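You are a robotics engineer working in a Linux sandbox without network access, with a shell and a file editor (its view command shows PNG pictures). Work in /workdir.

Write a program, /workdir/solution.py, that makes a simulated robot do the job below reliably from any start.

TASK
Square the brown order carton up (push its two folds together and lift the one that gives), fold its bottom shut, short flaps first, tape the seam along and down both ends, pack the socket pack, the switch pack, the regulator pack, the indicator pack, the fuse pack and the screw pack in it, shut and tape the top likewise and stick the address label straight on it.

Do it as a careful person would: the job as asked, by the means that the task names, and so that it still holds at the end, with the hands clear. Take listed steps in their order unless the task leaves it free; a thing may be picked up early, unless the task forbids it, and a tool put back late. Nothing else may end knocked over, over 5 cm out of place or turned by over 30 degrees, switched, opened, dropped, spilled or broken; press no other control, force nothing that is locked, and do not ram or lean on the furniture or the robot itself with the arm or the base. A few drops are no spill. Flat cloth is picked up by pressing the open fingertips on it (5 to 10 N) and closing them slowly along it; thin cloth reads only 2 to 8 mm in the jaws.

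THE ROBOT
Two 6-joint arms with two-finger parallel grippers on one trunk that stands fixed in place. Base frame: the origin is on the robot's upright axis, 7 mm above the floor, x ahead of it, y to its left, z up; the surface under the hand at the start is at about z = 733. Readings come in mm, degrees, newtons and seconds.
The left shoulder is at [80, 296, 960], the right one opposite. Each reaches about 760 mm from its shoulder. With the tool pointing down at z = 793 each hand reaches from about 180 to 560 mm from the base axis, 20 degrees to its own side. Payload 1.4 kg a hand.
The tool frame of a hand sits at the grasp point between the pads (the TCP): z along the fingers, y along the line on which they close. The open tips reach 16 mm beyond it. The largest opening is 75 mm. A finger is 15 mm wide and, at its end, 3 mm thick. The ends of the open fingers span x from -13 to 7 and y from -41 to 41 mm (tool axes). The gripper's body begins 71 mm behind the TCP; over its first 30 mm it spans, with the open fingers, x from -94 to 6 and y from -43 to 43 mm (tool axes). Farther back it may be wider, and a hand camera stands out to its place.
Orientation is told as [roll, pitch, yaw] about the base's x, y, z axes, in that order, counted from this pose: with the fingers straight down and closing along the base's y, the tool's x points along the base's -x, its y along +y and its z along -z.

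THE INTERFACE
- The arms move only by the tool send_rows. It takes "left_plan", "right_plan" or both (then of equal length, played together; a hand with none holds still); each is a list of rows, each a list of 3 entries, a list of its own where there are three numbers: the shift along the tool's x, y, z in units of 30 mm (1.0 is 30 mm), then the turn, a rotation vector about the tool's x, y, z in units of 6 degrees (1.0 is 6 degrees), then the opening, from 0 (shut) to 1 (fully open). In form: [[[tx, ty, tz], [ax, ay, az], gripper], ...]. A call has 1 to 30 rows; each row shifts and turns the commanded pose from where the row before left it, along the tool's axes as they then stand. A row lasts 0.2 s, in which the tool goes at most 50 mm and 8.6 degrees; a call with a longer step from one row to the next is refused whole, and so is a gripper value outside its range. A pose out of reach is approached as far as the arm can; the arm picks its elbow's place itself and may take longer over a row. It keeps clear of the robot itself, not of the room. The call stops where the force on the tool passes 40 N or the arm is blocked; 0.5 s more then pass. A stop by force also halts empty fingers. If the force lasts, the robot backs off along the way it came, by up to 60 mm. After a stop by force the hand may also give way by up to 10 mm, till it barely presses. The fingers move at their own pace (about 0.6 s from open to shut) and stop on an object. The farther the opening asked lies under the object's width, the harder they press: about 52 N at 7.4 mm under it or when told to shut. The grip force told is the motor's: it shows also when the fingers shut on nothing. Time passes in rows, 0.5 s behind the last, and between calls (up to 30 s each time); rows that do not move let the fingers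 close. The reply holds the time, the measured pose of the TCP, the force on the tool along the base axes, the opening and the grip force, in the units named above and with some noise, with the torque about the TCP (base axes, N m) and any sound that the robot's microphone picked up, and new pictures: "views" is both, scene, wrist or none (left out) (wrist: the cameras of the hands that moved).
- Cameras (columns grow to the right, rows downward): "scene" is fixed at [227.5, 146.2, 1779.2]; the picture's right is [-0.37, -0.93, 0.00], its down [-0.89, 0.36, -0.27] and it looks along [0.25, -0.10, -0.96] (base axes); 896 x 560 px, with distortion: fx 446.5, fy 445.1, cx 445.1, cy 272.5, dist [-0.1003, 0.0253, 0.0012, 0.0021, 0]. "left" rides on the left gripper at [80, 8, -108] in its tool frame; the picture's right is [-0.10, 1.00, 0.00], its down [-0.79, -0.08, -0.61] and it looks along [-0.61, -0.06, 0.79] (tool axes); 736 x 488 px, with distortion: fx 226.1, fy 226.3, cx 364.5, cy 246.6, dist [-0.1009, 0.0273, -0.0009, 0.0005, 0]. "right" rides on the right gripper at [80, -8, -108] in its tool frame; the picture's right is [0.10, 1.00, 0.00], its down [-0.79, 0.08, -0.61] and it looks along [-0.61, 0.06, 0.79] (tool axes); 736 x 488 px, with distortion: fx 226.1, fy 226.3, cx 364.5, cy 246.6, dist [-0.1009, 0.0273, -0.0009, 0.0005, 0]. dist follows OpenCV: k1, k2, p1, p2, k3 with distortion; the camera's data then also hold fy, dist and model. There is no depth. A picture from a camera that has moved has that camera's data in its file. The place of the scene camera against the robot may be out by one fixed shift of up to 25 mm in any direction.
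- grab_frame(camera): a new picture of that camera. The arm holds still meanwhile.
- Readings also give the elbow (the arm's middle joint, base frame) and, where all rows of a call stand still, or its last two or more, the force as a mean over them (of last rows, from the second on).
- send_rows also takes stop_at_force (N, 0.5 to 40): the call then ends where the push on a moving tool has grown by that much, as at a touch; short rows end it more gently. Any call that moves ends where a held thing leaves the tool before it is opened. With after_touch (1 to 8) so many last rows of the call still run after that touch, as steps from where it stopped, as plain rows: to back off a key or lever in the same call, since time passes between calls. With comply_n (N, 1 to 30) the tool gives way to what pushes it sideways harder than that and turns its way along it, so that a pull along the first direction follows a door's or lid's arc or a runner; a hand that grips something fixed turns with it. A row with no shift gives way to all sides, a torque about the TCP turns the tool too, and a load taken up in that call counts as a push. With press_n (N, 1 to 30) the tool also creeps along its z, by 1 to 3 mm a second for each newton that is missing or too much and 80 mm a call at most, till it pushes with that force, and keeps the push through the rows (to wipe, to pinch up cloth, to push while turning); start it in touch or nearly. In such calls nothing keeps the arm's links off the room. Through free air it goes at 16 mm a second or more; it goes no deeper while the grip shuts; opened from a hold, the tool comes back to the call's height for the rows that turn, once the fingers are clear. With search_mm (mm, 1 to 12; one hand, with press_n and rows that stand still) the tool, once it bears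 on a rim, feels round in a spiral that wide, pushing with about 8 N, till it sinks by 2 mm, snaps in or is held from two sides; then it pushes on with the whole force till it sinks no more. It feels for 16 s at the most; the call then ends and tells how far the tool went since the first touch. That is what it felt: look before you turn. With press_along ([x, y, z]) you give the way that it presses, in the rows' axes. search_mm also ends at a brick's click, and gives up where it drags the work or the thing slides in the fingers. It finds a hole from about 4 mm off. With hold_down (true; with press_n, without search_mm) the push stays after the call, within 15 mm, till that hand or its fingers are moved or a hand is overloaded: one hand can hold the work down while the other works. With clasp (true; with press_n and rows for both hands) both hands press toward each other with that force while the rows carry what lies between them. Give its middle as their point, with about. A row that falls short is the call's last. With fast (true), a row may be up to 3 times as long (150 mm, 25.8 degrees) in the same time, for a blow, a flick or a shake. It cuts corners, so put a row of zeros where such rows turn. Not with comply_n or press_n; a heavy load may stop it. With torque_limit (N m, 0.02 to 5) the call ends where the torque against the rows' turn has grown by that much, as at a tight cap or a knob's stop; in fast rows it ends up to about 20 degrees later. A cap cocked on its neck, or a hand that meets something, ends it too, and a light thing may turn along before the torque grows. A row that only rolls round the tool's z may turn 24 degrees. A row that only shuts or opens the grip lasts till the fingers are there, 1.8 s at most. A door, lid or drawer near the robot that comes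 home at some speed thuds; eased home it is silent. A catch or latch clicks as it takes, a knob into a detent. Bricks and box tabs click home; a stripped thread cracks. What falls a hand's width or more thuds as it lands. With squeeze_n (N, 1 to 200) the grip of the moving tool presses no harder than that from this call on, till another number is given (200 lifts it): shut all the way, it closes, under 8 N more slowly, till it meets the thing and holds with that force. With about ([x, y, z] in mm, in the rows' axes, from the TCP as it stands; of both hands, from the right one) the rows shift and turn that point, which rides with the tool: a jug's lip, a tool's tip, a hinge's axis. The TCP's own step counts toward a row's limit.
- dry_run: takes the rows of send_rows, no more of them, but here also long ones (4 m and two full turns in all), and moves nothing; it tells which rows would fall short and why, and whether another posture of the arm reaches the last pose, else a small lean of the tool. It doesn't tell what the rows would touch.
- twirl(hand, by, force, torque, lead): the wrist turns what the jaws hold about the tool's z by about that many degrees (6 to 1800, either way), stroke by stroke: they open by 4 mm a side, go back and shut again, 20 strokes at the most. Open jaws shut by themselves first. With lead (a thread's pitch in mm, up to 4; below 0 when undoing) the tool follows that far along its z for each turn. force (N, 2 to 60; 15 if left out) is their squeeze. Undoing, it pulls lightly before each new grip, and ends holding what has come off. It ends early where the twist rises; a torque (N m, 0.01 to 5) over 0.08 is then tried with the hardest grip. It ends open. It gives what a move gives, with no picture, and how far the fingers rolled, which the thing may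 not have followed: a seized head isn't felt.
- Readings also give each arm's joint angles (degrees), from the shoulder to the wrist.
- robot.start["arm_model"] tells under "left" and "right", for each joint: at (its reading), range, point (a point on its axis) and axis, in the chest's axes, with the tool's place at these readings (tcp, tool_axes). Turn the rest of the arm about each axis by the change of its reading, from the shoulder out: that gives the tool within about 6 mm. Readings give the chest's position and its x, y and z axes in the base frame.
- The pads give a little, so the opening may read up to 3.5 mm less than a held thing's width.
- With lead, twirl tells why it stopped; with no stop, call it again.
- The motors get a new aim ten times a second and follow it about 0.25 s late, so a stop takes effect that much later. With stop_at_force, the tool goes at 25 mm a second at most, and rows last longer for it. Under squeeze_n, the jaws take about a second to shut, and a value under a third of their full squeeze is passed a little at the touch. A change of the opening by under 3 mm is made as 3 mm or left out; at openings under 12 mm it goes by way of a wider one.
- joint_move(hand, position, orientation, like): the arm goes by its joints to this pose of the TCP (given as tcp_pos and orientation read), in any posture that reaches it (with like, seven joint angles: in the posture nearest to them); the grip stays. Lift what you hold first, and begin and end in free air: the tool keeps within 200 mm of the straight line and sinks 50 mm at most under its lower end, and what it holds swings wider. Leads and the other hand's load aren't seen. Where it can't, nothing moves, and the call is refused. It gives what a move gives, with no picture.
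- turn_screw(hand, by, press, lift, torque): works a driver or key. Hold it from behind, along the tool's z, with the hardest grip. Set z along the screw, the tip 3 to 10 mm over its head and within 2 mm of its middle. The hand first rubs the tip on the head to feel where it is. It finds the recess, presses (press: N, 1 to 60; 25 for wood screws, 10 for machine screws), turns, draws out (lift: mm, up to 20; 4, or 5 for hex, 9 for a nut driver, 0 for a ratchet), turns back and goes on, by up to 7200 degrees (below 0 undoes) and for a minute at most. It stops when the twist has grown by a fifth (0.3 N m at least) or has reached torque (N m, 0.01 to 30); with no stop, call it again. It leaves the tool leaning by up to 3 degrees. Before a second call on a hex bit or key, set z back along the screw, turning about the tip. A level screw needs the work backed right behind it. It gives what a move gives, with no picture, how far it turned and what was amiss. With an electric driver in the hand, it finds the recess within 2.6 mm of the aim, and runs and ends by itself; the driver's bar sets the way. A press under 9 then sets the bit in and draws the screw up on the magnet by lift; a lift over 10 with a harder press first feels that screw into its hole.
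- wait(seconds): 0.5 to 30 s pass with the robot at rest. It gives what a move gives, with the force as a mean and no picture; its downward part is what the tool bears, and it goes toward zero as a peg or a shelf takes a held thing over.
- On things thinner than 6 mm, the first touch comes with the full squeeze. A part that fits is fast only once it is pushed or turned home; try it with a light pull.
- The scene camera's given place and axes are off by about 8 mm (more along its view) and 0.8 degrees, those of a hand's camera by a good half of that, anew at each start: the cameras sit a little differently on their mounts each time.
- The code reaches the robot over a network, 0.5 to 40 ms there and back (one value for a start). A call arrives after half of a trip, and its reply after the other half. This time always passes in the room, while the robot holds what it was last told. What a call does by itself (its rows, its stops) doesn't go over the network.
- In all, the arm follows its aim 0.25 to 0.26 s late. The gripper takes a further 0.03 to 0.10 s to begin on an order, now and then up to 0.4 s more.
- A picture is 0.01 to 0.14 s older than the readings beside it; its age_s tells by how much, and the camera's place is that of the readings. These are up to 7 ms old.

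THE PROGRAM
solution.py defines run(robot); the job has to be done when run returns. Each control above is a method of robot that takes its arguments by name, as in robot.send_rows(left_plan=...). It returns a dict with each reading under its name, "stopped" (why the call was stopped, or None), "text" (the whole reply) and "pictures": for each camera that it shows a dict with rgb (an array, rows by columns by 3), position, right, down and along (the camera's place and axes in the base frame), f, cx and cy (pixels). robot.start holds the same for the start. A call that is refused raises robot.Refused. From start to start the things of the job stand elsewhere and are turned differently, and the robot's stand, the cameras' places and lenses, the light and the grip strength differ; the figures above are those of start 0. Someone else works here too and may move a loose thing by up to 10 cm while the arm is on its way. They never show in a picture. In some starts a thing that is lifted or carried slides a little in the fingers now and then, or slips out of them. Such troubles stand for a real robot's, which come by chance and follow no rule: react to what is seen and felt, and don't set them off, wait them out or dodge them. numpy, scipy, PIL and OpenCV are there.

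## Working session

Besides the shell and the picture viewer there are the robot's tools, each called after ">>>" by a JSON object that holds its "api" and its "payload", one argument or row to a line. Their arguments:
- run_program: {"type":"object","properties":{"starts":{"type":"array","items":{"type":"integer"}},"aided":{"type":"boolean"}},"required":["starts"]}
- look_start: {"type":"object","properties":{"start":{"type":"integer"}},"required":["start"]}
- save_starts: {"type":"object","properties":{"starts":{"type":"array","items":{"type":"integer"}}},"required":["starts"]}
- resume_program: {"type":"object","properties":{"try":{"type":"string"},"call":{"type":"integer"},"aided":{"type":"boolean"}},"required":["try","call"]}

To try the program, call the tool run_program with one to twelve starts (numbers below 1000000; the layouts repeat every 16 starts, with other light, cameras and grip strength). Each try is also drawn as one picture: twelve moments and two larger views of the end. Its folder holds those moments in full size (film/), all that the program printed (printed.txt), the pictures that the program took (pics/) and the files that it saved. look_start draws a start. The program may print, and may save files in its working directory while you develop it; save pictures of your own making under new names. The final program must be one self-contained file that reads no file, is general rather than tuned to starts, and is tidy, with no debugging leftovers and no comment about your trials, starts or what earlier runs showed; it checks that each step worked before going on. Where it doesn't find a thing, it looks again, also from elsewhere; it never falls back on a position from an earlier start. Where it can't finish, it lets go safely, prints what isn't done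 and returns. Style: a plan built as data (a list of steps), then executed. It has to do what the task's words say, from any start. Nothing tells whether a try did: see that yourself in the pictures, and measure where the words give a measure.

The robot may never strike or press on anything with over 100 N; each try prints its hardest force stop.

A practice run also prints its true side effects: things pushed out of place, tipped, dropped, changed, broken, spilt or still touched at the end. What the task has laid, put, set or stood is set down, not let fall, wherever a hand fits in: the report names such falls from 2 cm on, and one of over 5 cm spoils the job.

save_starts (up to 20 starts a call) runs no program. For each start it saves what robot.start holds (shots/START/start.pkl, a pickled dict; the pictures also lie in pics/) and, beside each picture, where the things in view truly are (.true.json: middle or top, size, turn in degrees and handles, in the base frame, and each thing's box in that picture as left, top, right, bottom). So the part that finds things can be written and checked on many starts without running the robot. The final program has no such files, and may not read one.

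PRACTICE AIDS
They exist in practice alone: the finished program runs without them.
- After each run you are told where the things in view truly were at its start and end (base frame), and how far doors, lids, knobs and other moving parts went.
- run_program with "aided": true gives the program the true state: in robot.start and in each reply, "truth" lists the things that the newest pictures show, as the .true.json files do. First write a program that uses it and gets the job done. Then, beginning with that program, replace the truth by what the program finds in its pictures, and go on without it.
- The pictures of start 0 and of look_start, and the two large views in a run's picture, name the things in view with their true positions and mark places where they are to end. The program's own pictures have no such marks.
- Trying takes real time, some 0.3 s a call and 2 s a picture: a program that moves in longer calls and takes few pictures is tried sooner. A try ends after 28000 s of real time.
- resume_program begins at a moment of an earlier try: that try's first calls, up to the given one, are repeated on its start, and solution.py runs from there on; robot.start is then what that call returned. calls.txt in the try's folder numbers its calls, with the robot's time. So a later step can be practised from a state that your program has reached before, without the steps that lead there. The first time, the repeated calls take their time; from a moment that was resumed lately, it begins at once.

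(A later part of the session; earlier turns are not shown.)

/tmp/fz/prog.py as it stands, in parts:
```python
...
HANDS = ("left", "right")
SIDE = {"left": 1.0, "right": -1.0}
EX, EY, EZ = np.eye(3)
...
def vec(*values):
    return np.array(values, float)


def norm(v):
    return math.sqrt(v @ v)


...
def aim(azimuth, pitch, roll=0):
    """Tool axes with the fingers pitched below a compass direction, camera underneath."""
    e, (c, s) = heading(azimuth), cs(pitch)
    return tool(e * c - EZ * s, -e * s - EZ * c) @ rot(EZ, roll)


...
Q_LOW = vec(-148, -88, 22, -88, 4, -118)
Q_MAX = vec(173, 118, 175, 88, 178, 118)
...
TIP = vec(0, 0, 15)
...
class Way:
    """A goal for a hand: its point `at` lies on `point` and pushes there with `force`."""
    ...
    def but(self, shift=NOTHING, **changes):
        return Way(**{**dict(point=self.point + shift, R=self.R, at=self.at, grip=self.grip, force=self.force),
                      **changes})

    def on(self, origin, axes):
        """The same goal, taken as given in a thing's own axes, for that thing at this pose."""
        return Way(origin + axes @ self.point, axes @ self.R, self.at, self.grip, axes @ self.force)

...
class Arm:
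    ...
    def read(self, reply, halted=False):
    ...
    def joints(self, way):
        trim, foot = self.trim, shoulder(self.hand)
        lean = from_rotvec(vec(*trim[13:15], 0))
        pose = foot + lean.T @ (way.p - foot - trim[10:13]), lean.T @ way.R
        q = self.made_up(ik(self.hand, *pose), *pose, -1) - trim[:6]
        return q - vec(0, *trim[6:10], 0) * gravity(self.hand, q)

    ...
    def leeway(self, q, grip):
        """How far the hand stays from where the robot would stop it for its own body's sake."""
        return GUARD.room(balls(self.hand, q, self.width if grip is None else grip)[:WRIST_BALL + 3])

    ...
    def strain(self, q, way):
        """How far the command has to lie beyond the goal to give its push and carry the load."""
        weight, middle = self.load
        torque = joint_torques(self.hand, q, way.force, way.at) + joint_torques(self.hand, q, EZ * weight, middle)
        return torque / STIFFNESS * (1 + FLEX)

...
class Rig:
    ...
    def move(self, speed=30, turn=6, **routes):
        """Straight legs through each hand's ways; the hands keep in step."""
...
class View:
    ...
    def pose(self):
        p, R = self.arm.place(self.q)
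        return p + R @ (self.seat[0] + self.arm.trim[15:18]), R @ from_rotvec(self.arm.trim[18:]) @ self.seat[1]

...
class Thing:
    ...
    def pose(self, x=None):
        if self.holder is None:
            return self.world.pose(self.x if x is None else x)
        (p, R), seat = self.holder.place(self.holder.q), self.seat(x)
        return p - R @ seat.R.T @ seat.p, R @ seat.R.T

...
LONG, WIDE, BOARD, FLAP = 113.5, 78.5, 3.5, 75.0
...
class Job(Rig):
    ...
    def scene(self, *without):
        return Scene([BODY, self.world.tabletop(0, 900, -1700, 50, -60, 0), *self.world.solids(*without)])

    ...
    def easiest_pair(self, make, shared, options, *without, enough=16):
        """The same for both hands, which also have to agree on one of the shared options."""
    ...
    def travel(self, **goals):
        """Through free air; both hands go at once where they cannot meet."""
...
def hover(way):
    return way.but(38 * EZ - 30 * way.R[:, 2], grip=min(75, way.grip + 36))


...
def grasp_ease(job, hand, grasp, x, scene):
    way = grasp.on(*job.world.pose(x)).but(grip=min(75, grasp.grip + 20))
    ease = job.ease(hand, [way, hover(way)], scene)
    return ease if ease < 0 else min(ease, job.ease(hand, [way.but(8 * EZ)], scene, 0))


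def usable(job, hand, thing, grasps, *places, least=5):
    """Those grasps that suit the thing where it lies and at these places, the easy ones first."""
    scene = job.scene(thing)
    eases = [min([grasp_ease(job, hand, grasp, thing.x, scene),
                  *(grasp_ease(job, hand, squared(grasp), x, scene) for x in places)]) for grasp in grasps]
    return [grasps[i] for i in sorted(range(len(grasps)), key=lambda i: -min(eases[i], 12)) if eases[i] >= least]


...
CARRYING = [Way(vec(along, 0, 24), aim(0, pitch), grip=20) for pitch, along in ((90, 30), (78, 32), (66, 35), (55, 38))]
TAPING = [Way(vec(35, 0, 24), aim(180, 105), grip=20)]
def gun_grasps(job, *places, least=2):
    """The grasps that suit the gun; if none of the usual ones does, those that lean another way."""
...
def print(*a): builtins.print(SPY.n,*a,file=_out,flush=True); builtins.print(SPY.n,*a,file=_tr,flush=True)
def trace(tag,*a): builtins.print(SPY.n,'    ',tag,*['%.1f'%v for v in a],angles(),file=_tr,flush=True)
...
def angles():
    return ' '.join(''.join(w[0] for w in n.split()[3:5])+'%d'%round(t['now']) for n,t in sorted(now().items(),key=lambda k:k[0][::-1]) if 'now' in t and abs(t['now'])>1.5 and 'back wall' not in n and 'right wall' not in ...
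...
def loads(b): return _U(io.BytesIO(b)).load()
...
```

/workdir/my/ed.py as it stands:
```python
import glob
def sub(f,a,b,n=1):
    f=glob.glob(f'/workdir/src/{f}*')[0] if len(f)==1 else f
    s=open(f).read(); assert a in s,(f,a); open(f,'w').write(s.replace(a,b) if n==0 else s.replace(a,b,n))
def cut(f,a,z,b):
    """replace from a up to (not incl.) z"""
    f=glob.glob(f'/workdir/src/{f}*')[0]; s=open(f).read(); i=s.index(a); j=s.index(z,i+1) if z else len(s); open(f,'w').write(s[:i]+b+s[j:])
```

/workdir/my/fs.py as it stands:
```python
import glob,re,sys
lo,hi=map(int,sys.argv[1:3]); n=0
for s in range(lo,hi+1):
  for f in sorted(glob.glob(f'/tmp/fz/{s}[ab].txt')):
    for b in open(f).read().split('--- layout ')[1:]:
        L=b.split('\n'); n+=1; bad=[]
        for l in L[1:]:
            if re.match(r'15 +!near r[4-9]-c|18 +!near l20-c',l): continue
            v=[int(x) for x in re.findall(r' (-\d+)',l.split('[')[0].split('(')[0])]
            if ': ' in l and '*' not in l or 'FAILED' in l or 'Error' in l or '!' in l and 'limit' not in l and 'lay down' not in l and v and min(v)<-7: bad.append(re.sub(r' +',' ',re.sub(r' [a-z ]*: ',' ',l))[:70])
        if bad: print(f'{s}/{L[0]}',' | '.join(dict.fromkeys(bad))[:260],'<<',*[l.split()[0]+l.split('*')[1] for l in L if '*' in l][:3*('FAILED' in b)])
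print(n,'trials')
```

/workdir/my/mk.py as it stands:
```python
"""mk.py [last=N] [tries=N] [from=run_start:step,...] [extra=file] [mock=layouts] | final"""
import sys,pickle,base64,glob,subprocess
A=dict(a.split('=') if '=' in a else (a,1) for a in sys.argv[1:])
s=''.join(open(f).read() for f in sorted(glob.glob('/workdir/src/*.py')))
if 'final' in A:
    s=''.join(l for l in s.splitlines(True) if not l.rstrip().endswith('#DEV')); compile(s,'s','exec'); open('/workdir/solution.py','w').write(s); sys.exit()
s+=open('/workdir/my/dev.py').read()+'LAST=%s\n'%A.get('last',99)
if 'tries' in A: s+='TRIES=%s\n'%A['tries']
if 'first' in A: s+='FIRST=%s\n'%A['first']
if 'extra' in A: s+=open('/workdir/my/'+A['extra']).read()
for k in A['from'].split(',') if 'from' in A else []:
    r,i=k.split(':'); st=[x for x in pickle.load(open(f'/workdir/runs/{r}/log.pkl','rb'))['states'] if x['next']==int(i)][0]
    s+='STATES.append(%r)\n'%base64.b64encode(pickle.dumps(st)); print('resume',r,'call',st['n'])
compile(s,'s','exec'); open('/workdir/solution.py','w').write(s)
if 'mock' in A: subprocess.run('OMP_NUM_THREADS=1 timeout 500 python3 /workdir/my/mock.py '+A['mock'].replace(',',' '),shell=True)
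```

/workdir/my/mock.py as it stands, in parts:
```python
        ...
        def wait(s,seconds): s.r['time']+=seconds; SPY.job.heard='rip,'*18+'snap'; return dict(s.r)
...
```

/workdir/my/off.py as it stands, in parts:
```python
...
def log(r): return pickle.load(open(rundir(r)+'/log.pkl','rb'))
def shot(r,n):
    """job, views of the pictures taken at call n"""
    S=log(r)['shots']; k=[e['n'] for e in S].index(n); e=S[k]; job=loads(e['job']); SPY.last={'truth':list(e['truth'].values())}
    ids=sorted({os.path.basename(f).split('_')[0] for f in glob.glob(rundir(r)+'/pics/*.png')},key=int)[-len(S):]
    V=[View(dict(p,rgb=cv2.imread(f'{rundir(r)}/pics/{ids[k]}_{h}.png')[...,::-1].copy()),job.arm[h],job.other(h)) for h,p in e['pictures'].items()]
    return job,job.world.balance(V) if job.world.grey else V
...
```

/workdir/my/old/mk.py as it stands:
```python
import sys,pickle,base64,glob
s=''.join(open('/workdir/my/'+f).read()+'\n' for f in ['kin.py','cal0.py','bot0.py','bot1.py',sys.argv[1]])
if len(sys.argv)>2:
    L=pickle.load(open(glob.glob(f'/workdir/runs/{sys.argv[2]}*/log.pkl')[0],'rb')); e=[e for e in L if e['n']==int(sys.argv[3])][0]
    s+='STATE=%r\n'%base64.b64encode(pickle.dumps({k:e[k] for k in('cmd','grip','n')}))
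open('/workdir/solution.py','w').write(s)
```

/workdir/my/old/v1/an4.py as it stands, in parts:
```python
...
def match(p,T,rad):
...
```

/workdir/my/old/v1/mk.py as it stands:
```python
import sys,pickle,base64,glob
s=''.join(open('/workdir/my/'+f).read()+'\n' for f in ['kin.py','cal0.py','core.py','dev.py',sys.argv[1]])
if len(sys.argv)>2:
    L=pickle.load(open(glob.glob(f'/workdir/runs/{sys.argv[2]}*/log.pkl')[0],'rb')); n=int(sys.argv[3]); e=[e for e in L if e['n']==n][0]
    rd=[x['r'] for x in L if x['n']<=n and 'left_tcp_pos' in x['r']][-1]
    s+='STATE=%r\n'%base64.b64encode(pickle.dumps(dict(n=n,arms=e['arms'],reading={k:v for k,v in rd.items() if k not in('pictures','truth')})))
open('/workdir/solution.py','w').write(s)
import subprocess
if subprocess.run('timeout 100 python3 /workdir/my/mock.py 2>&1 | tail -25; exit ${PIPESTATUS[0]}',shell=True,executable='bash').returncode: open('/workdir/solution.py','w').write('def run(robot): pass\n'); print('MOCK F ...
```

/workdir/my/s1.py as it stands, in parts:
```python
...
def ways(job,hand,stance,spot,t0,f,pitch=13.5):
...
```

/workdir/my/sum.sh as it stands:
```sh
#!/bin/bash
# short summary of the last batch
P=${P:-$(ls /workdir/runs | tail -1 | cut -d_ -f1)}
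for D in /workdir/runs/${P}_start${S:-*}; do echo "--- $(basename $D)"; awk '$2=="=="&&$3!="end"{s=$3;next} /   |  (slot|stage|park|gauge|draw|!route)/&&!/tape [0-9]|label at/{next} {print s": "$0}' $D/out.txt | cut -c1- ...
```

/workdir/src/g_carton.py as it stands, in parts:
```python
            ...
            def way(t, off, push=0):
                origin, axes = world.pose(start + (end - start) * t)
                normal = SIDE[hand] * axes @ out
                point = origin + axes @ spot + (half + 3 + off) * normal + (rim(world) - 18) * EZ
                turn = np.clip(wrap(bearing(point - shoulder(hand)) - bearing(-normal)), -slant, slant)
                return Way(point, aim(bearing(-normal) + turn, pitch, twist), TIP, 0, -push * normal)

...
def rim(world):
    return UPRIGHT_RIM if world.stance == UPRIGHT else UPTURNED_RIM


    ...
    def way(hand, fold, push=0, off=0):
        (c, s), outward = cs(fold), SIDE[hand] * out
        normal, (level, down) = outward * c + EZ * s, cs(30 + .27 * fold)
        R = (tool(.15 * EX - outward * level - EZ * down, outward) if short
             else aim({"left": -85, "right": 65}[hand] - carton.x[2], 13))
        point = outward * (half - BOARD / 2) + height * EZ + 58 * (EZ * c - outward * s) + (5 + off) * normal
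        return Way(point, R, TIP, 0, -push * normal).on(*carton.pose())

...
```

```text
truly, at the start (base frame, mm): brown order carton middle [356.0, 48.0, 746.0], turned -82.0 degrees; socket pack middle [352.0, 236.0, 766.0], turned 82.0 degrees; brown order carton inside top [310.0, 41.0, 823.0], turned -82.0 degrees; switch pack middle [345.0, 477.0, 766.0], turned -52.0 degrees; regulator pack middle [481.0, 269.0, 765.0], turned -144.0 degrees; indicator pack middle [505.0, 407.0, 758.0], turned 131.0 degrees; fuse pack middle [632.0, 131.0, 760.0], turned -121.0 degrees; screw pack middle [595.0, 282.0, 759.0], turned 53.0 degrees; address label middle [628.0, -435.0, 819.0], turned -87.0 degrees; brown order carton front bottom flap middle [266.0, 35.0, 746.0], turned to 0.0 degrees (shut 90.0, open 0.0); brown order carton left bottom flap middle [265.0, 71.0, 753.0], turned to 0.0 degrees (shut 90.0, open 0.0); brown order carton back bottom flap middle [286.0, -113.0, 755.0], turned to 0.0 degrees (shut 90.0, open 0.0); brown order carton left wall middle [352.0, 83.0, 753.0], turned to 2.0 degrees (shut 90.0, open 0.0); brown order carton back wall middle [377.0, -101.0, 755.0], turned to 178.0 degrees (shut 90.0, open 0.0); brown order carton right bottom flap middle [295.0, -147.0, 749.0], turned to -0.0 degrees (shut 90.0, open 0.0); brown order carton right wall middle [382.0, -136.0, 749.0], turned to 2.0 degrees (shut 90.0, open 0.0)
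truly, at the end (base frame, mm): brown order carton middle [482.0, -1.0, 799.0], turned -96.0 degrees; address label middle [430.0, 4.0, 854.0], turned -5.0 degrees; red tape gun middle [491.0, -252.0, 773.0], turned -5.0 degrees; brown order carton left top flap middle [414.0, 77.0, 847.0], turned to 92.4 degrees (shut 90.0, open 0.0); brown order carton left wall middle [417.0, 115.0, 799.0], turned to 87.4 degrees (shut 90.0, open 0.0); brown order carton right top flap middle [396.0, -70.0, 848.0], turned to 90.8 degrees (shut 90.0, open 0.0); brown order carton right wall middle [394.0, -108.0, 799.0], turned to 87.4 degrees (shut 90.0, open 0.0); label feeder middle [653.0, -433.0, 782.0], turned -87.0 degrees; brown order carton back top flap middle [367.0, 4.0, 852.0], turned to 90.2 degrees (shut 90.0, open 0.0); brown order carton front top flap middle [444.0, 3.0, 852.0], turned to 90.3 degrees (shut 90.0, open 0.0); brown order carton back wall middle [329.0, 8.0, 799.0], turned to 92.6 degrees (shut 90.0, open 0.0)
truly, parts that move: brown order carton front bottom flap turns from 90 (shut) to 0 (open) degrees: 0 at the start, 0 to 90.4 on the way, 90 at the end; brown order carton left bottom flap turns from 90 (shut) to 0 (open) degrees: 0 at the start, 0 to 152.5 on the way, 89.7 at the end; brown order carton back bottom flap turns from 90 (shut) to 0 (open) degrees: 0 at the start, 0 to 90.4 on the way, 90 at the end; brown order carton left wall turns from 90 (shut) to 0 (open) degrees: 2 at the start, 2 to 135 on the way, 87.4 at the end; brown order carton back wall turns from 90 (shut) to 0 (open) degrees: 178 at the start, 45 to 178 on the way, 92.6 at the end; brown order carton right bottom flap turns from 90 (shut) to 0 (open) degrees: -0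 at the start, -0 to 151.3 on the way, 89.7 at the end; brown order carton right wall turns from 90 (shut) to 0 (open) degrees: 2 at the start, 2 to 135 on the way, 87.4 at the end; brown order carton right top flap turns from 90 (shut) to 0 (open) degrees: -0 at the start, -0 to 150 on the way, 90.8 at the end

start 173: the program ran to its end; ended at 1307 s after 550 calls; force stops 0; side effects: none; picture: runs/106_start173/film.png
truly, at the start (base frame, mm): brown order carton middle [488.0, 120.0, 746.0], turned -68.0 degrees; socket pack middle [436.0, 344.0, 766.0], turned -138.0 degrees; brown order carton inside top [445.0, 102.0, 823.0], turned -68.0 degrees; switch pack middle [364.0, 438.0, 766.0], turned -46.0 degrees; regulator pack middle [443.0, 534.0, 765.0], turned 169.0 degrees; indicator pack middle [466.0, 441.0, 758.0], turned -59.0 degrees; fuse pack middle [709.0, 97.0, 760.0], turned 106.0 degrees; screw pack middle [559.0, 454.0, 759.0], turned 176.0 degrees; address label middle [536.0, -347.0, 819.0], turned -81.0 degrees; brown order carton front bottom flap middle [404.0, 86.0, 746.0], turned to 0.0 degrees (shut 90.0, open 0.0); brown order carton left bottom flap middle [394.0, 120.0, 752.0], turned to 0.0 degrees (shut 90.0, open 0.0); brown order carton back bottom flap middle [459.0, -53.0, 755.0], turned to 0.0 degrees (shut 90.0, open 0.0); brown order carton left wall middle [475.0, 152.0, 752.0], turned to 2.0 degrees (shut 90.0, open 0.0); brown order carton back wall middle [544.0, -20.0, 755.0], turned to 178.0 degrees (shut 90.0, open 0.0); red tape gun middle [555.0, -188.0, 773.0], turned 2.0 degrees; brown order carton left top flap middle [557.0, 185.0, 752.0], turned to 0.0 degrees (shut 90.0, open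 0.0)
truly, at the end (base frame, mm): brown order carton middle [486.0, 16.0, 799.0], turned -95.0 degrees; address label middle [436.0, 21.0, 854.0], turned -5.0 degrees; label feeder middle [561.0, -343.0, 782.0], turned -81.0 degrees; brown order carton left top flap middle [417.0, 93.0, 848.0], turned to 90.0 degrees (shut 90.0, open 0.0); brown order carton left wall middle [418.0, 131.0, 799.0], turned to 87.4 degrees (shut 90.0, open 0.0); brown order carton right top flap middle [402.0, -54.0, 847.0], turned to 92.0 degrees (shut 90.0, open 0.0); brown order carton right wall middle [400.0, -92.0, 799.0], turned to 87.4 degrees (shut 90.0, open 0.0); red tape gun middle [556.0, -181.0, 773.0], turned 3.0 degrees; brown order carton back top flap middle [371.0, 19.0, 852.0], turned to 90.2 degrees (shut 90.0, open 0.0); brown order carton front top flap middle [448.0, 19.0, 852.0], turned to 90.3 degrees (shut 90.0, open 0.0); brown order carton back wall middle [333.0, 22.0, 799.0], turned to 92.6 degrees (shut 90.0, open 0.0)
truly, parts that move: brown order carton front bottom flap turns from 90 (shut) to 0 (open) degrees: 0 at the start, 0 to 90.4 on the way, 90 at the end; brown order carton left bottom flap turns from 90 (shut) to 0 (open) degrees: 0 at the start, 0 to 151.8 on the way, 89.7 at the end; brown order carton back bottom flap turns from 90 (shut) to 0 (open) degrees: 0 at the start, 0 to 90.4 on the way, 90 at the end; brown order carton left wall turns from 90 (shut) to 0 (open) degrees: 2 at the start, 2 to 135 on the way, 87.4 at the end; brown order carton back wall turns from 90 (shut) to 0 (open) degrees: 178 at the start, 45 to 178 on the way, 92.6 at the end; brown order carton left top flap turns from 90 (shut) to 0 (open) degrees: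 0 at the start, -0.9 to 148.3 on the way, 90 at the end; brown order carton front top flap turns from 90 (shut) to 0 (open) degrees: 0 at the start, 0 to 90.3 on the way, 90.3 at the end; brown order carton right bottom flap turns from 90 (shut) to 0 (open) degrees: -0 at the start, -0 to 151.5 on the way, 89.7 at the end

start 175: the program ran to its end; ended at 1352 s after 562 calls; force stops 0; side effects: none; picture: runs/106_start175/film.png
truly, at the start (base frame, mm): brown order carton middle [382.0, 189.0, 744.0], turned -46.0 degrees; socket pack middle [372.0, 440.0, 764.0], turned -16.0 degrees; brown order carton inside top [348.0, 156.0, 821.0], turned -46.0 degrees; switch pack middle [262.0, 466.0, 764.0], turned 74.0 degrees; regulator pack middle [414.0, 578.0, 763.0], turned -13.0 degrees; indicator pack middle [479.0, 477.0, 756.0], turned 143.0 degrees; fuse pack middle [529.0, 336.0, 758.0], turned 17.0 degrees; screw pack middle [584.0, 464.0, 757.0], turned 50.0 degrees; address label middle [469.0, -323.0, 817.0], turned -95.0 degrees; brown order carton front bottom flap middle [317.0, 125.0, 744.0], turned to 0.0 degrees (shut 90.0, open 0.0); brown order carton left bottom flap middle [295.0, 153.0, 750.0], turned to 0.0 degrees (shut 90.0, open 0.0); brown order carton back bottom flap middle [421.0, 18.0, 753.0], turned to 0.0 degrees (shut 90.0, open 0.0); brown order carton left wall middle [357.0, 214.0, 750.0], turned to 2.0 degrees (shut 90.0, open 0.0); brown order carton left top flap middle [420.0, 275.0, 750.0], turned to 0.0 degrees (shut 90.0, open 0.0); brown order carton back wall middle [487.0, 82.0, 753.0], turned to 178.0 degrees (shut 90.0, open 0.0); brown order carton front top flap middle [447.0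, 253.0, 744.0], turned to 0.0 degrees (shut 90.0, open 0.0)
truly, at the end (base frame, mm): brown order carton middle [491.0, 110.0, 797.0], turned -97.0 degrees; address label middle [441.0, 117.0, 852.0], turned -7.0 degrees; brown order carton left top flap middle [425.0, 189.0, 845.0], turned to 92.4 degrees (shut 90.0, open 0.0); brown order carton left wall middle [427.0, 227.0, 797.0], turned to 87.4 degrees (shut 90.0, open 0.0); label feeder middle [495.0, -325.0, 780.0], turned -95.0 degrees; brown order carton back top flap middle [376.0, 117.0, 850.0], turned to 90.2 degrees (shut 90.0, open 0.0); brown order carton front top flap middle [453.0, 115.0, 850.0], turned to 90.3 degrees (shut 90.0, open 0.0); brown order carton back wall middle [338.0, 122.0, 797.0], turned to 92.6 degrees (shut 90.0, open 0.0); brown order carton right top flap middle [404.0, 43.0, 846.0], turned to 90.6 degrees (shut 90.0, open 0.0); red tape gun middle [532.0, -98.0, 771.0], turned 17.0 degrees; brown order carton right wall middle [401.0, 5.0, 797.0], turned to 87.4 degrees (shut 90.0, open 0.0)
truly, parts that move: brown order carton front bottom flap turns from 90 (shut) to 0 (open) degrees: 0 at the start, 0 to 90.4 on the way, 90 at the end; brown order carton left bottom flap turns from 90 (shut) to 0 (open) degrees: 0 at the start, 0 to 152.4 on the way, 89.7 at the end; brown order carton back bottom flap turns from 90 (shut) to 0 (open) degrees: 0 at the start, 0 to 90.4 on the way, 90 at the end; brown order carton left wall turns from 90 (shut) to 0 (open) degrees: 2 at the start, 2 to 135 on the way, 87.4 at the end; brown order carton left top flap turns from 90 (shut) to 0 (open) degrees: 0 at the start, -1.5 to 152.3 on the way, 92.4 at the end; brown order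 carton back wall turns from 90 (shut) to 0 (open) degrees: 178 at the start, 45 to 178 on the way, 92.6 at the end; brown order carton front top flap turns from 90 (shut) to 0 (open) degrees: 0 at the start, 0 to 90.4 on the way, 90.3 at the end; brown order carton back top flap turns from 90 (shut) to 0 (open) degrees: 0 at the start, 0 to 90.4 on the way, 90.2 at the end
```

```bash
cd /workdir; N=16 W=110 bash my/sum.sh | grep -v "label at\|tape 1[789] [45] True\|== end"
```

```text
--- 106_start162
5: 99 square the carton up: a finger slid off the carton's fold
--- 106_start163
15: 282 pack the socket pack: the socket pack lies elsewhere now
--- 106_start165
--- 106_start166
15: 293 pack the socket pack: stopped in row 16 (left hand): the held thing left the tool; the commanded pose 
22: 474 fold the short top flaps: a flap does not give
22: 545 fold the short top flaps: a flap does not give
22: 616 fold the short top flaps: a flap does not give
22: 687 fold the short top flaps: a flap does not give
22: 758 fold the short top flaps: a flap does not give
22: 829 fold the short top flaps: a flap does not give
22: 829 FAILED
--- 106_start167
18: 321 pack the indicator pack: the jaws closed to 0 mm on the indicator pack
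--- 106_start168
--- 106_start169
27: 557 put the tape gun back: the right hand is held up
27: 578 put the tape gun back: the right hand is held up
27: 591 put the tape gun back: the right hand is held up
27: 604 put the tape gun back: the right hand is held up
27: 617 put the tape gun back: the right hand is held up
27: 630 put the tape gun back: the right hand is held up
27: 630 FAILED
--- 106_start170
2: 57 move the packs aside: the switch pack lies elsewhere now
--- 106_start171
--- 106_start172
--- 106_start173
--- 106_start175
4: 66 bring the packs within reach: the screw pack lies elsewhere now
```

```bash
cd /workdir && awk '/== 21/,0' runs/106_start166/trace.txt | head -20 | cut -c1-150; echo; awk '/== 27/,0' runs/106_start169/trace.txt | head -22 | cut -c1-150; grep -h "gauge\|park" runs/106_start16[69]/out.txt | cut -c1-100
```

```text
413 == 21 set the carton for the top flaps t943 real 1398
417    see carton [421 13 -0 93 0 0 0 0] d [-4 3 -0] 0.75 err [2 -3 -0] lw87 rb90 bt6
417 == 22 fold the short top flaps t960 real 1416
420      fold 10.0 3.0 3.0 7.8 9.2 54.3 -0.3 50.7 -0.8 lw87 lb90 rb90 bt6 lt2 rt2
421      fold 10.0 4.3 4.3 7.8 9.3 54.4 -0.2 50.3 -1.0 lw87 lb90 rb90 bt6 lt2 rt2
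422      fold 10.0 5.6 5.6 8.0 9.5 54.1 0.3 49.5 -1.1 lw87 lb90 rb90 bt6 lt2 rt2
423      fold 10.0 6.9 6.9 7.8 9.5 53.8 0.1 49.4 -1.2 lw87 lb90 rb90 bt6 lt2 rt2
424      fold 10.0 7.0 7.0 8.0 9.7 53.9 0.2 49.3 -1.1 lw87 lb90 rb90 bt6 lt2 rt2
425      fold 10.0 7.0 7.0 8.0 9.7 53.9 0.2 49.3 -1.1 lw87 lb90 rb90 bt6 lt2 rt2
426      fold 10.0 7.0 7.0 8.0 9.7 53.9 0.2 49.3 -1.1 lw87 lb90 rb90 bt6 lt2 rt2
427      fold 10.0 7.0 7.0 8.0 9.7 53.9 0.2 49.3 -1.1 lw87 lb90 rb90 bt6 lt2 rt2
428      fold 10.0 7.0 7.0 8.0 9.7 53.9 0.2 49.3 -1.1 lw87 lb90 rb90 bt6 lt2 rt2
429      fold 10.0 7.0 7.0 8.0 9.7 53.9 0.2 49.3 -1.1 lw87 lb90 rb90 bt6 lt2 rt2
430      fold 10.0 7.0 7.0 8.0 9.7 53.9 0.2 49.3 -1.1 lw87 lb90 rb90 bt6 lt2 rt2
431      fold 10.0 7.0 7.0 8.0 9.7 53.9 0.2 49.3 -1.1 lw87 lb90 rb90 bt6 lt2 rt2
432      fold 10.0 7.0 7.0 8.0 9.7 53.9 0.2 49.3 -1.1 lw87 lb90 rb90 bt6 lt2 rt2
433      fold 10.0 7.0 7.0 8.0 9.7 53.9 0.2 49.3 -1.1 lw87 lb90 rb90 bt6 lt2 rt2
434      fold 10.0 7.0 7.0 8.0 9.7 53.9 0.2 49.3 -1.1 lw87 lb90 rb90 bt6 lt2 rt2
435      fold 10.0 7.0 7.0 8.0 9.7 53.9 0.2 49.3 -1.1 lw87 lb90 rb90 bt6 lt2 rt2
436      fold 10.0 7.0 7.0 8.0 9.7 53.9 0.2 49.3 -1.1 lw87 lb90 rb90 bt6 lt2 rt2

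544 == 27 put the tape gun back t1250 real 1946
546    see tape [592 -330 -70] d [6 -10 1] 0.26 err [11 -10 1] 
548    see tape [587 -323 -70] d [1 -3 1] 0.60  
551      reach 9.1 1.7 12.1 bt90 lt90 rt94 ft90
551   !landed [9 2 12]
554    see tape [593 -327 -70] d [6 -4 1] 0.23 err [12 -7 2] 
556    see tape [587 -323 -70] d [-0 0 -0] 0.60  
557 put the tape gun back: the right hand is held up
569    see carton [409 -1 -5 92 90 90 90 90] d [-1 1 1] 0.66  
569    see tape [585 -322 -71] d [-2 1 -0] 0.69  
569    see label [436 -511 -4] d [-0 0 0] 0.81 err [-0 -1 -1] 
571    see tape [592 -330 -70] d [7 -7 1] 0.31 err [11 -10 1] 
572      reach 13.3 4.6 54.2 bb90 fb90 bt90 ft90
572   !landed [13 5 54]
572   !limit right [-3 72 21 79 111 68] [600 -351 825]
573   !limit right [-3 72 21 79 111 68] [600 -351 825]
574   !limit right [-3 72 21 79 111 68] [600 -351 825]
575    see tape [598 -334 -69] d [5 -5 1] 0.25 err [11 -8 2] 
577    see tape [591 -329 -70] d [-1 1 0] 0.63  
577   !limit right [-3 73 21 79 111 68] [600 -351 825]
578 put the tape gun back: the right hand is held up
578   !limit right [-3 72 16 79 111 68] [612 -352 846]
29   gauge [-1 -1 0 2] corner [204 677 2] station [425 10 0] [0 -1 -0] [2 1 0] [-0 -1 -0] [-0 0 -0] 
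29   park [580 -300 288]
29   gauge [1 -5 -0 3] corner [231 635 -4] station [425 10 0] [-0 -0 -1] [1 1 0] [0 -1 -1] [-0 0 -0]
29   park [580 -300 288]
```

```bash
cd /workdir && python3 -c "
import cv2,numpy as np
a=[cv2.imread(f'runs/106_start{s}/film.png')[600:] for s in (166,169)]
cv2.imwrite('my/m.png',np.vstack(a))"
```

```text
(no output)
```

View /workdir/my/m.png

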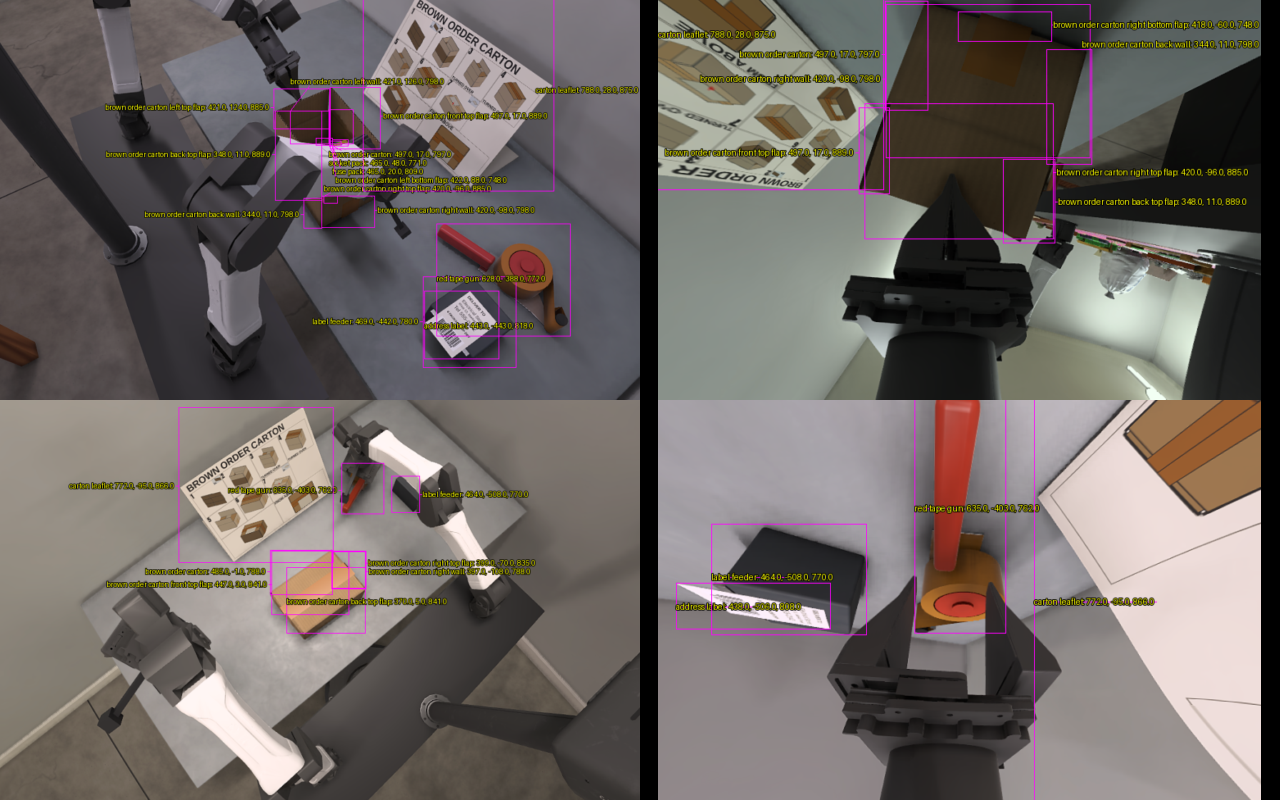

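```bash
cd /workdir && grep -n " bt[0-9] \| bt[0-9]$" runs/106_start166/trace.txt | head -2 | cut -c1-150; N=$(grep -n " bt[0-9] \| bt[0-9]$" runs/106_start166/trace.txt | head -1 | cut -d: -f1); sed -n "$((N-12)),$((N+1))p" runs/106_start166/trace.txt | cut -c1-150; for f in runs/09[0-9]*/trace.txt runs/10*/trace.txt; do awk '/== 15 /,/== 22 /' $f | grep -o " [bflr]t[0-9]\+" | sort -u | tr -d '\n' | sed "s|^|$f|;s|$|\n|"; done | grep " [bflr]t[3-9]\| [bflr]t[0-9][0-9]" | cut -c6-120; cat > /tmp/a.py <<'E'
exec(open('/workdir/my/off.py').read())
job,V=shot('106_start169',548); W=job.world; gun=W.gun; a=job.right
print(gun.x,job.gun_home,a.trim[:10]*10)
sc=job.scene(gun)
for g in gun_grasps(job,job.gun_home,least=0)+[None]+CARRYING+TAPING:
    if g is None: print(); continue
    w=g.on(*gun.pose()); print(g.point,g.R[:,2]*100,'%.0f %.0f'%(grasp_ease(job,'right',g,gun.x,sc),grasp_ease(job,'right',g,job.gun_home,sc)),a.joints(w),a.joints(hover(w)))
E
python3 /tmp/a.py; grep -n "^Q_" src/a_kin.py; grep -h "see tape\|took tape\|down.*held" runs/106_start169/trace.txt | grep -A1 "tape" | head -16 | cut -c1-110
```

```text
179:283    see carton [430 10 -1 91 0 0 0 0] d [5 0 -1] 0.71 err [2 -3 -0] lw87 bt7
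181:287    see carton [413 75 -0 91 0 0 0 0] d [3 -0 -0] 0.77 err [2 -2 -0] lw87 lb91 bt7
256    down [4 -2 5] held err [3 2 1]
261    see carton [434 -4 60 87 90 90 92 89] d [3 7 0] 0.57 err [3 -2 0] lw87 bb90 lb94 rb93 fb90
261 == 12 set the carton straight t581 real 994
265    see carton [437 -6 34 87 90 90 90 89] d [2 -3 1] 0.65 err [3 -6 0] lw87 bb90 lb94 rb93 fb90
269    see carton [412 10 4 87 90 90 90 89] d [-10 -2 5] 0.71 err [-0 -4 1] lw87 bb90 lb94 rb93 fb90
269 == 13 tip the carton on its side t608 real 1022
271    span 230 lw87 lb94 rb93 fb90
272    turned [-2 -0 1] [-1 -2 -3] [452 122 838] [454 -101 835] turn -178
276    see carton [427 6 1 89] d [2 -4 1] 0.60 err [-54 -6 -0] lw87 lb93 fb90
276 == 14 stand the carton on its bottom t631 real 1048
278    span 229 lw87 lb93 rb91 fb90
279    turned [3 1 -3] [-3 0 1] [430 123 814] [426 -100 821] turn -91
283    see carton [430 10 -1 91 0 0 0 0] d [5 0 -1] 0.71 err [2 -3 -0] lw87 bt7
283 == 15 pack the socket pack t655 real 1074
106_start166/trace.txt bt6 bt7
[586 -320 -71] [280 -368 -3] [0 -1 6 -71 17 -26 0 1 2 10]
[35 0 24] [41 0 -91] 6 18 [-3 75 34 66 111 69] [-2 70 28 76 111 70]

[30 0 24] [0 0 -100] -149 17 [-9 87 -19 87 89 65] [-9 80 -27 94 89 65]
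[32 0 24] [21 0 -98] -127 17 [-6 86 2 82 99 67] [-6 79 -5 90 100 68]
[35 0 24] [41 0 -91] 6 18 [-3 75 34 66 111 69] [-2 70 28 76 111 70]
[38 0 24] [57 0 -82] 19 -102 [-0 72 45 57 122 70] [2 66 42 67 122 72]
[35 0 24] [26 -0 -97] 17 -199 [3 74 44 65 103 -104] [4 67 40 75 103 -103]
142:Q_LOW = vec(-148, -88, 22, -88, 4, -118)
143:Q_MAX = vec(173, 118, 175, 88, 178, 118)
31    see tape [280 -368 -3] d [-2 1 -0] 0.45 err [-1 2 -0] 
34    took tape gun miss [-2 1 -1] width 21.8 held err [-5 2 -2]
36    down [1 -1 10] held err [-5 5 10]
40    see tape [583 -302 -73] d [1 -2 -1] 0.30 err [5 4 -1] 
42    see tape [583 -310 -71] d [1 -10 1] 0.61 err [5 -4 1] 
49    down [1 0 2] held err [-1 2 2]
--
189    see tape [583 -305 -72] d [-0 6 -1] 0.38 err [5 2 0] 
192    took tape gun miss [0 0 3] width 21.8 held err [-5 6 4]
194    see tape [-3 2 -4] d [-3 2 -4] 0.37 held err [3 3 -2] 
259    down [5 -5 14] held err [-0 4 12]
--
451    see tape [586 -309 -73] d [-1 2 -0] 0.30 err [5 2 -1] 
453    see tape [585 -314 -71] d [-2 -4 2] 0.63  
458    took tape gun miss [0 2 3] width 21.8 held err [-2 6 5]
461    see tape [0 1 -3] d [0 1 -3] 0.37 held err [3 0 -3] 
```

```bash
cd /workdir && cat > my/eq.py <<'E'
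exec(open('/workdir/my/off.py').read())
import re
R=[];T=[]
for d in sorted(glob.glob('/workdir/runs/*')):
    r=os.path.basename(d)
    if int(r[:3])<80 or not os.path.exists(d+'/log.pkl'): continue
    S={e['n']:e for e in log(r)['shots'] if len(e.get('pictures',()))==1}; tt={}
    for l in open(d+'/trace.txt'):
        m=re.match(r'(\d+) +see (tape|socket|switch|regulator|indicator|fuse|screw) .* (\d\.\d\d) err \[(.*?)\]',l)
        if m and int(m[1]) in S:
            e=S[int(m[1])]; job=loads(e['job']); a=job.arm[list(e['pictures'])[0]]; v=[int(x) for x in m[4].split()]
            if norm(vec(*v[:2]))<25: R.append((a.trim[3],a.q[2],norm(vec(*v[:2])),float(m[3]))); tt[a.hand]=a.trim[3]
    T+=tt.values()
R=np.array(R); print(len(T),np.percentile(T,(0,2,10,50,90,98,100)).round(1).tolist())
B=(20,32,40,48,56,70,180); print(' '*9,*['%12s'%f'{a}-{b}' for a,b in zip(B,B[1:])])
A=(-9,-6,-4.5,-3,0,2,3.5,5,9)
for a,b in zip(A,A[1:]):
    print('%4.1f %4.1f'%(a,b),*['%12s'%('%d: %.0f %.2f'%(len(x),np.median(x[:,2]),np.median(x[:,3])) if len(x) else '') for c,d in zip(B,B[1:]) for x in [R[(R[:,0]>a)&(R[:,0]<=b)&(R[:,1]>c)&(R[:,1]<=d)]]])
E
python3 my/eq.py; python3 my/fs.py 200 207 | cut -c1-170 | tail -20
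```

```text
270 [-7.3, -7.2, -3.9, 0.9, 4.0, 4.6, 4.8]
                 20-32        32-40        40-48        48-56        56-70       70-180
-9.0 -6.0   4: 14 0.26    2: 6 0.30   12: 3 0.34    3: 1 0.36                68: 3 0.48
-6.0 -4.5                                                                              
-4.5 -3.0   17: 4 0.26   17: 5 0.32   13: 3 0.37    1: 4 0.45                47: 3 0.43
-3.0  0.0    5: 1 0.39   61: 3 0.60   67: 3 0.49   49: 3 0.50   63: 2 0.59  402: 2 0.52
 0.0  2.0    4: 1 0.70  103: 2 0.68  100: 2 0.65   83: 2 0.68  147: 2 0.69  502: 2 0.68
 2.0  3.5    4: 6 0.47   48: 1 0.71   57: 2 0.65   33: 2 0.69   56: 3 0.70  163: 2 0.64
 3.5  5.0   1: 22 0.25  16: 10 0.40   31: 4 0.59   18: 3 0.63   46: 3 0.69  141: 2 0.67
 5.0  9.0                                                                              
200/7 15 !ease left -139 | 15 the socket pack is out of reach | 15 FAILED << 1slip tape [407 -145 11] 15moved sock [184 419 -74]
205/7 4 !ease left -138 | 4 the indicator pack is out of reach | 4 FAILED << 2moved swit [314 356 45]
207/8 28 !ease right -101 <<
128 trials
```

```bash
cd /workdir && python3 - <<'E'
import sys; sys.path.insert(0,'my')
from ed import sub,cut
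cut('b','        q = self.joints(way)\n        q = np.array([q + self.strain','\n    def strain','''        q, offset = self.joints(way), self.trim[3]
        q = np.array([q + self.strain(q, way), q, q + self.trim[:6], q - vec(0, 0, 8 * max(0, offset - 2), 0, 0, 0)])
        low = (q - Q_LOW) / (1, 1, max(2, -offset - 2), 1, 1, 1)
        return min(low.min(), (Q_MAX - q).min(), self.leeway(q[0], way.grip))
''')
sub('f','    if not gun_grasps(job, job.gun_home, least=0):','    if not usable(job, "right", gun, gun_grasps(job, job.gun_home, least=0)):')
sub('g','''def fold_flaps(job, short):''','''def spread_flaps(job):
    """Pushes both long flaps back upright from inside, so that the short ones pass between them."""
    carton = job.world.carton

    def stroke(hand, side, turn, pitch):
        out = side * SIDE[hand] * EX
        point = (WIDE - BOARD - 3) * out + (0, SIDE[hand] * 25, rim(job.world) + FLAP - 10)
        touch = Way(point, aim(side * turn - SIDE[hand] * 90, pitch), TIP, 0)
        inside = [touch.but(45 * EZ - 24 * out), touch.but(-24 * out)]
        return [way.on(*carton.pose()) for way in (*inside, touch, touch.but(force=2 * out), *inside[::-1])]

    strokes = job.easiest_pair(stroke, (1, -1), [*itertools.product((15, 0), (55, 65, 48))], carton)
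    job.travel(**{hand: ways[0] for hand, ways in strokes.items()})
    job.move(6, **{hand: ways[:4] for hand, ways in strokes.items()})
    job.wait(10)
    print('   spread', angles())  #DEV
    job.move(10, **{hand: ways[4:] for hand, ways in strokes.items()})


def fold_flaps(job, short):''')
sub('g','''    start = dict(zip(HANDS, np.clip(folds''','''    if short and job.world.loose and carton.x[4:6].min() < 20:
        spread_flaps(job)
    start = dict(zip(HANDS, np.clip(folds''')
E
python3 my/mk.py from=106_start166:22,106_start169:27 last=27 tries=3; sed -n '18,40p' my/mock.py | cut -c1-260
```

```text
resume 106_start166 call 417
resume 106_start169 call 544
                    if h=='right' and norm(a.goal.force)>14: p=p+10*unit(a.goal.force)
                    s.r[h+'_tcp_pos'],s.r[h+'_orientation']=p.tolist(),to_rpy(R); n=len(k[h+'_plan'])
            return s.wait(.2*n+.5)
        def wait(s,seconds): s.r['time']+=seconds; SPY.job.heard='rip,'*18+'snap'; return dict(s.r)
        def joint_move(s,**k): return s.wait(1)
    def _survey(W,views):
        W.level,X,tr,W.board.x,W.corner=pickle.load(open(f'/tmp/cal{L}.pkl','rb'))
        for t,x in zip(W.things,X): t.x=x
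        for a,x in zip(W.arms.values(),tr): a.trim=x
    World.survey=_survey; World.find=lambda *a,**k:True; World.balance=lambda s,v:v; holds=lambda *a:True; refine=lambda *a,**k:1; note=lambda *a:0; cover=lambda *a,**k:0; lies_inside=lambda *a:True; _offs=itertools.cycle((20,-20,0)); off_middle=lambda j,p,v:n
    Job.shoot=lambda s,*h:(s.pictures(h),list(h))[1]; World.tell_stance=lambda s,v:0
    if os.path.exists('/workdir/my/mockx.py'): exec(open('/workdir/my/mockx.py').read())
    def _play(job,paths,old=Rig.play,**k):
        if SPY.step:
            W=job.world; S={'body':Scene([BODY]),'wall':Scene(W.solids()[:1]),'table':Scene([W.tabletop(0,900,-1700,0,-60,0)]),**{t.name:Scene([s for _,s in t.parts()]) for t in W.things+[W.board] if not t.holder and not(t is W.carton and make_plan()[SPY.step]
            for i in range(max(map(len,paths.values()))):
                B={h:a.balls(paths[h][min(i,len(paths[h])-1)] if h in paths else a.goal) for h,a in job.arm.items()}
                v={'hands':apart(*B.values())-10}
                for h in paths:
                    w=paths[h][min(i,len(paths[h])-1)]; q=job.arm[h].joints(w); v[h[0]+'-guard']=job.arm[h].leeway(q+job.arm[h].strain(q,w),w.grip)
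                    for n,sc in S.items():
                        if sc.room(B[h][4:ARM_BALLS])<2: j=min(range(4,ARM_BALLS),key=lambda j:sc.room(B[h][j:j+1])); v[f'{h[0]}{j}-{n}']=sc.room(B[h][j:j+1])
                for n,x in v.items(): worst[n]=min(worst.get(n,99),x)
```

```bash
cd /workdir && python3 my/mk.py from=106_start166:22 last=22 tries=3; cat my/mockx.py | cut -c1-200 | head -30
```

```text
resume 106_start166 call 417
if os.environ.get('FUZZ'):
    import random
    rnd=random.Random(int(os.environ['FUZZ'])*100+L); TRIES=4
    _pool=rnd.choice(pickle.load(open('/workdir/my/trims.pkl','rb')))
    def _survey2(W,views,old=_survey):
        old(W,views); W.level+=rnd.uniform(-4,4)
        for a,t in zip(W.arms.values(),_pool[1]): a.trim=t
        for t in W.things: t.x=t.x+vec(*[rnd.gauss(0,2) for _ in range(3)],0)[:len(t.x)]
    World.survey=_survey2
    EV=dict(move=rnd.choice(list(PACKS)),slip=[rnd.randrange(18),rnd.randrange(18)],n=0)
    def _free(W,t,x):
        C=t.corners(x); return gaps([*W.solids(t)])(C).min()>3 and gaps(W.brinks())(C.mean(0))>30
    def _approach(job,thing,old=Job.approach,**g):
        if thing.name==EV['move']:
            EV['move']=None
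            for _ in range(50):
                x=thing.x+rnd.uniform(50,100)*heading(rnd.uniform(0,360))
                if _free(job.world,thing,x): job.travel(**g); thing.x=x; raise Trouble('*moved %s %s'%(thing.name[:4],x))
        return old(job,thing,**g)
    Job.approach=_approach
    def _take(job,hand,thing,*a,old=take):
        old(job,hand,thing,*a); EV['n']+=1
        if EV['n']-1 in EV['slip']:
            part_with(thing); x0=thing.source
            if hand=="right" and job.gun_home is None: job.gun_home=x0
            if hand=='left' and rnd.random()<.5: thing.build=rnd.choice(pack_builds(thing.name))
            thing.x=x0
            for _ in range(50):
                x=x0+vec(rnd.gauss(0,25),rnd.gauss(0,25),rnd.gauss(0,25 if hand=='left' else 12))
                if _free(job.world,thing,x): thing.x=x; break
```

>>> {"api": "resume_program", "payload": {
  "try": "106_start166",
  "call": 417,
  "aided": true
}}

```text
start 166: the program ran to its end; ended at 1191 s after 211 calls; force stops 0; side effects: do carton left top is still touched; do carton right top is still touched; picture: runs/107_start166/film.png
truly, at the start (base frame, mm): brown order carton middle [427.0, 55.0, 744.0], turned -86.0 degrees; socket pack middle [499.0, 358.0, 765.0], turned -110.0 degrees; brown order carton inside top [380.0, 51.0, 821.0], turned -86.0 degrees; switch pack middle [389.0, 435.0, 765.0], turned -139.0 degrees; regulator pack middle [399.0, 272.0, 764.0], turned 33.0 degrees; indicator pack middle [494.0, 244.0, 757.0], turned -35.0 degrees; fuse pack middle [601.0, 265.0, 759.0], turned 12.0 degrees; screw pack middle [277.0, 410.0, 758.0], turned -1.0 degrees; address label middle [443.0, -443.0, 818.0], turned -88.0 degrees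; brown order carton back bottom flap middle [346.0, -101.0, 753.0], turned to 0.0 degrees (shut 90.0, open 0.0); brown order carton front bottom flap middle [336.0, 48.0, 744.0], turned to 0.0 degrees (shut 90.0, open 0.0); brown order carton right bottom flap middle [353.0, -136.0, 747.0], turned to -0.0 degrees (shut 90.0, open 0.0); brown order carton left bottom flap middle [338.0, 84.0, 751.0], turned to 0.0 degrees (shut 90.0, open 0.0); brown order carton back wall middle [437.0, -95.0, 753.0], turned to 178.0 degrees (shut 90.0, open 0.0); brown order carton left wall middle [425.0, 90.0, 751.0], turned to 2.0 degrees (shut 90.0, open 0.0); brown order carton back top flap middle [529.0, -89.0, 753.0], turned to 0.0 degrees (shut 90.0, open 0.0)
truly, at the end (base frame, mm): brown order carton middle [497.0, 17.0, 797.0], turned -90.0 degrees; socket pack middle [465.0, 48.0, 771.0], turned -90.0 degrees; fuse pack middle [465.0, 20.0, 809.0], turned -88.0 degrees; address label middle [443.0, -443.0, 818.0], turned -88.0 degrees; brown order carton left top flap middle [421.0, 124.0, 885.0], turned to 2.5 degrees (shut 90.0, open 0.0); brown order carton right top flap middle [420.0, -96.0, 885.0], turned to 2.4 degrees (shut 90.0, open 0.0); brown order carton left wall middle [421.0, 126.0, 798.0], turned to 87.4 degrees (shut 90.0, open 0.0); brown order carton right wall middle [420.0, -98.0, 798.0], turned to 87.4 degrees (shut 90.0, open 0.0); brown order carton back top flap middle [347.0, 11.0, 889.0], turned to 4.1 degrees (shut 90.0, open 0.0); brown order carton front top flap middle [498.0, 17.0, 889.0], turned to -1.3 degrees (shut 90.0, open 0.0); brown order carton left bottom flap middle [422.0, 88.0, 748.0], turned to 89.7 degrees (shut 90.0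, open 0.0); brown order carton right bottom flap middle [418.0, -60.0, 748.0], turned to 89.7 degrees (shut 90.0, open 0.0); brown order carton back wall middle [344.0, 11.0, 798.0], turned to 92.6 degrees (shut 90.0, open 0.0); label feeder middle [469.0, -442.0, 780.0], turned -88.0 degrees; carton leaflet middle [788.0, 28.0, 875.0], turned -86.0 degrees; red tape gun middle [628.0, -388.0, 772.0], turned -71.0 degrees
truly, parts that move: brown order carton back bottom flap turns from 90 (shut) to 0 (open) degrees: 0 at the start, 0 to 90.4 on the way, 90.2 at the end; brown order carton front bottom flap turns from 90 (shut) to 0 (open) degrees: 0 at the start, 0 to 90.4 on the way, 90 at the end; brown order carton right bottom flap turns from 90 (shut) to 0 (open) degrees: -0 at the start, -0 to 152.6 on the way, 89.7 at the end; brown order carton left bottom flap turns from 90 (shut) to 0 (open) degrees: 0 at the start, 0 to 154.7 on the way, 89.7 at the end; brown order carton back wall turns from 90 (shut) to 0 (open) degrees: 178 at the start, 45 to 178 on the way, 92.6 at the end; brown order carton left wall turns from 90 (shut) to 0 (open) degrees: 2 at the start, 2 to 135 on the way, 87.4 at the end; brown order carton back top flap turns from 90 (shut) to 0 (open) degrees: 0 at the start, -0.2 to 17.3 on the way, 4.1 at the end; brown order carton right top flap turns from 90 (shut) to 0 (open) degrees: -0 at the start, -0 to 2.4 on the way, 2.4 at the end
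```

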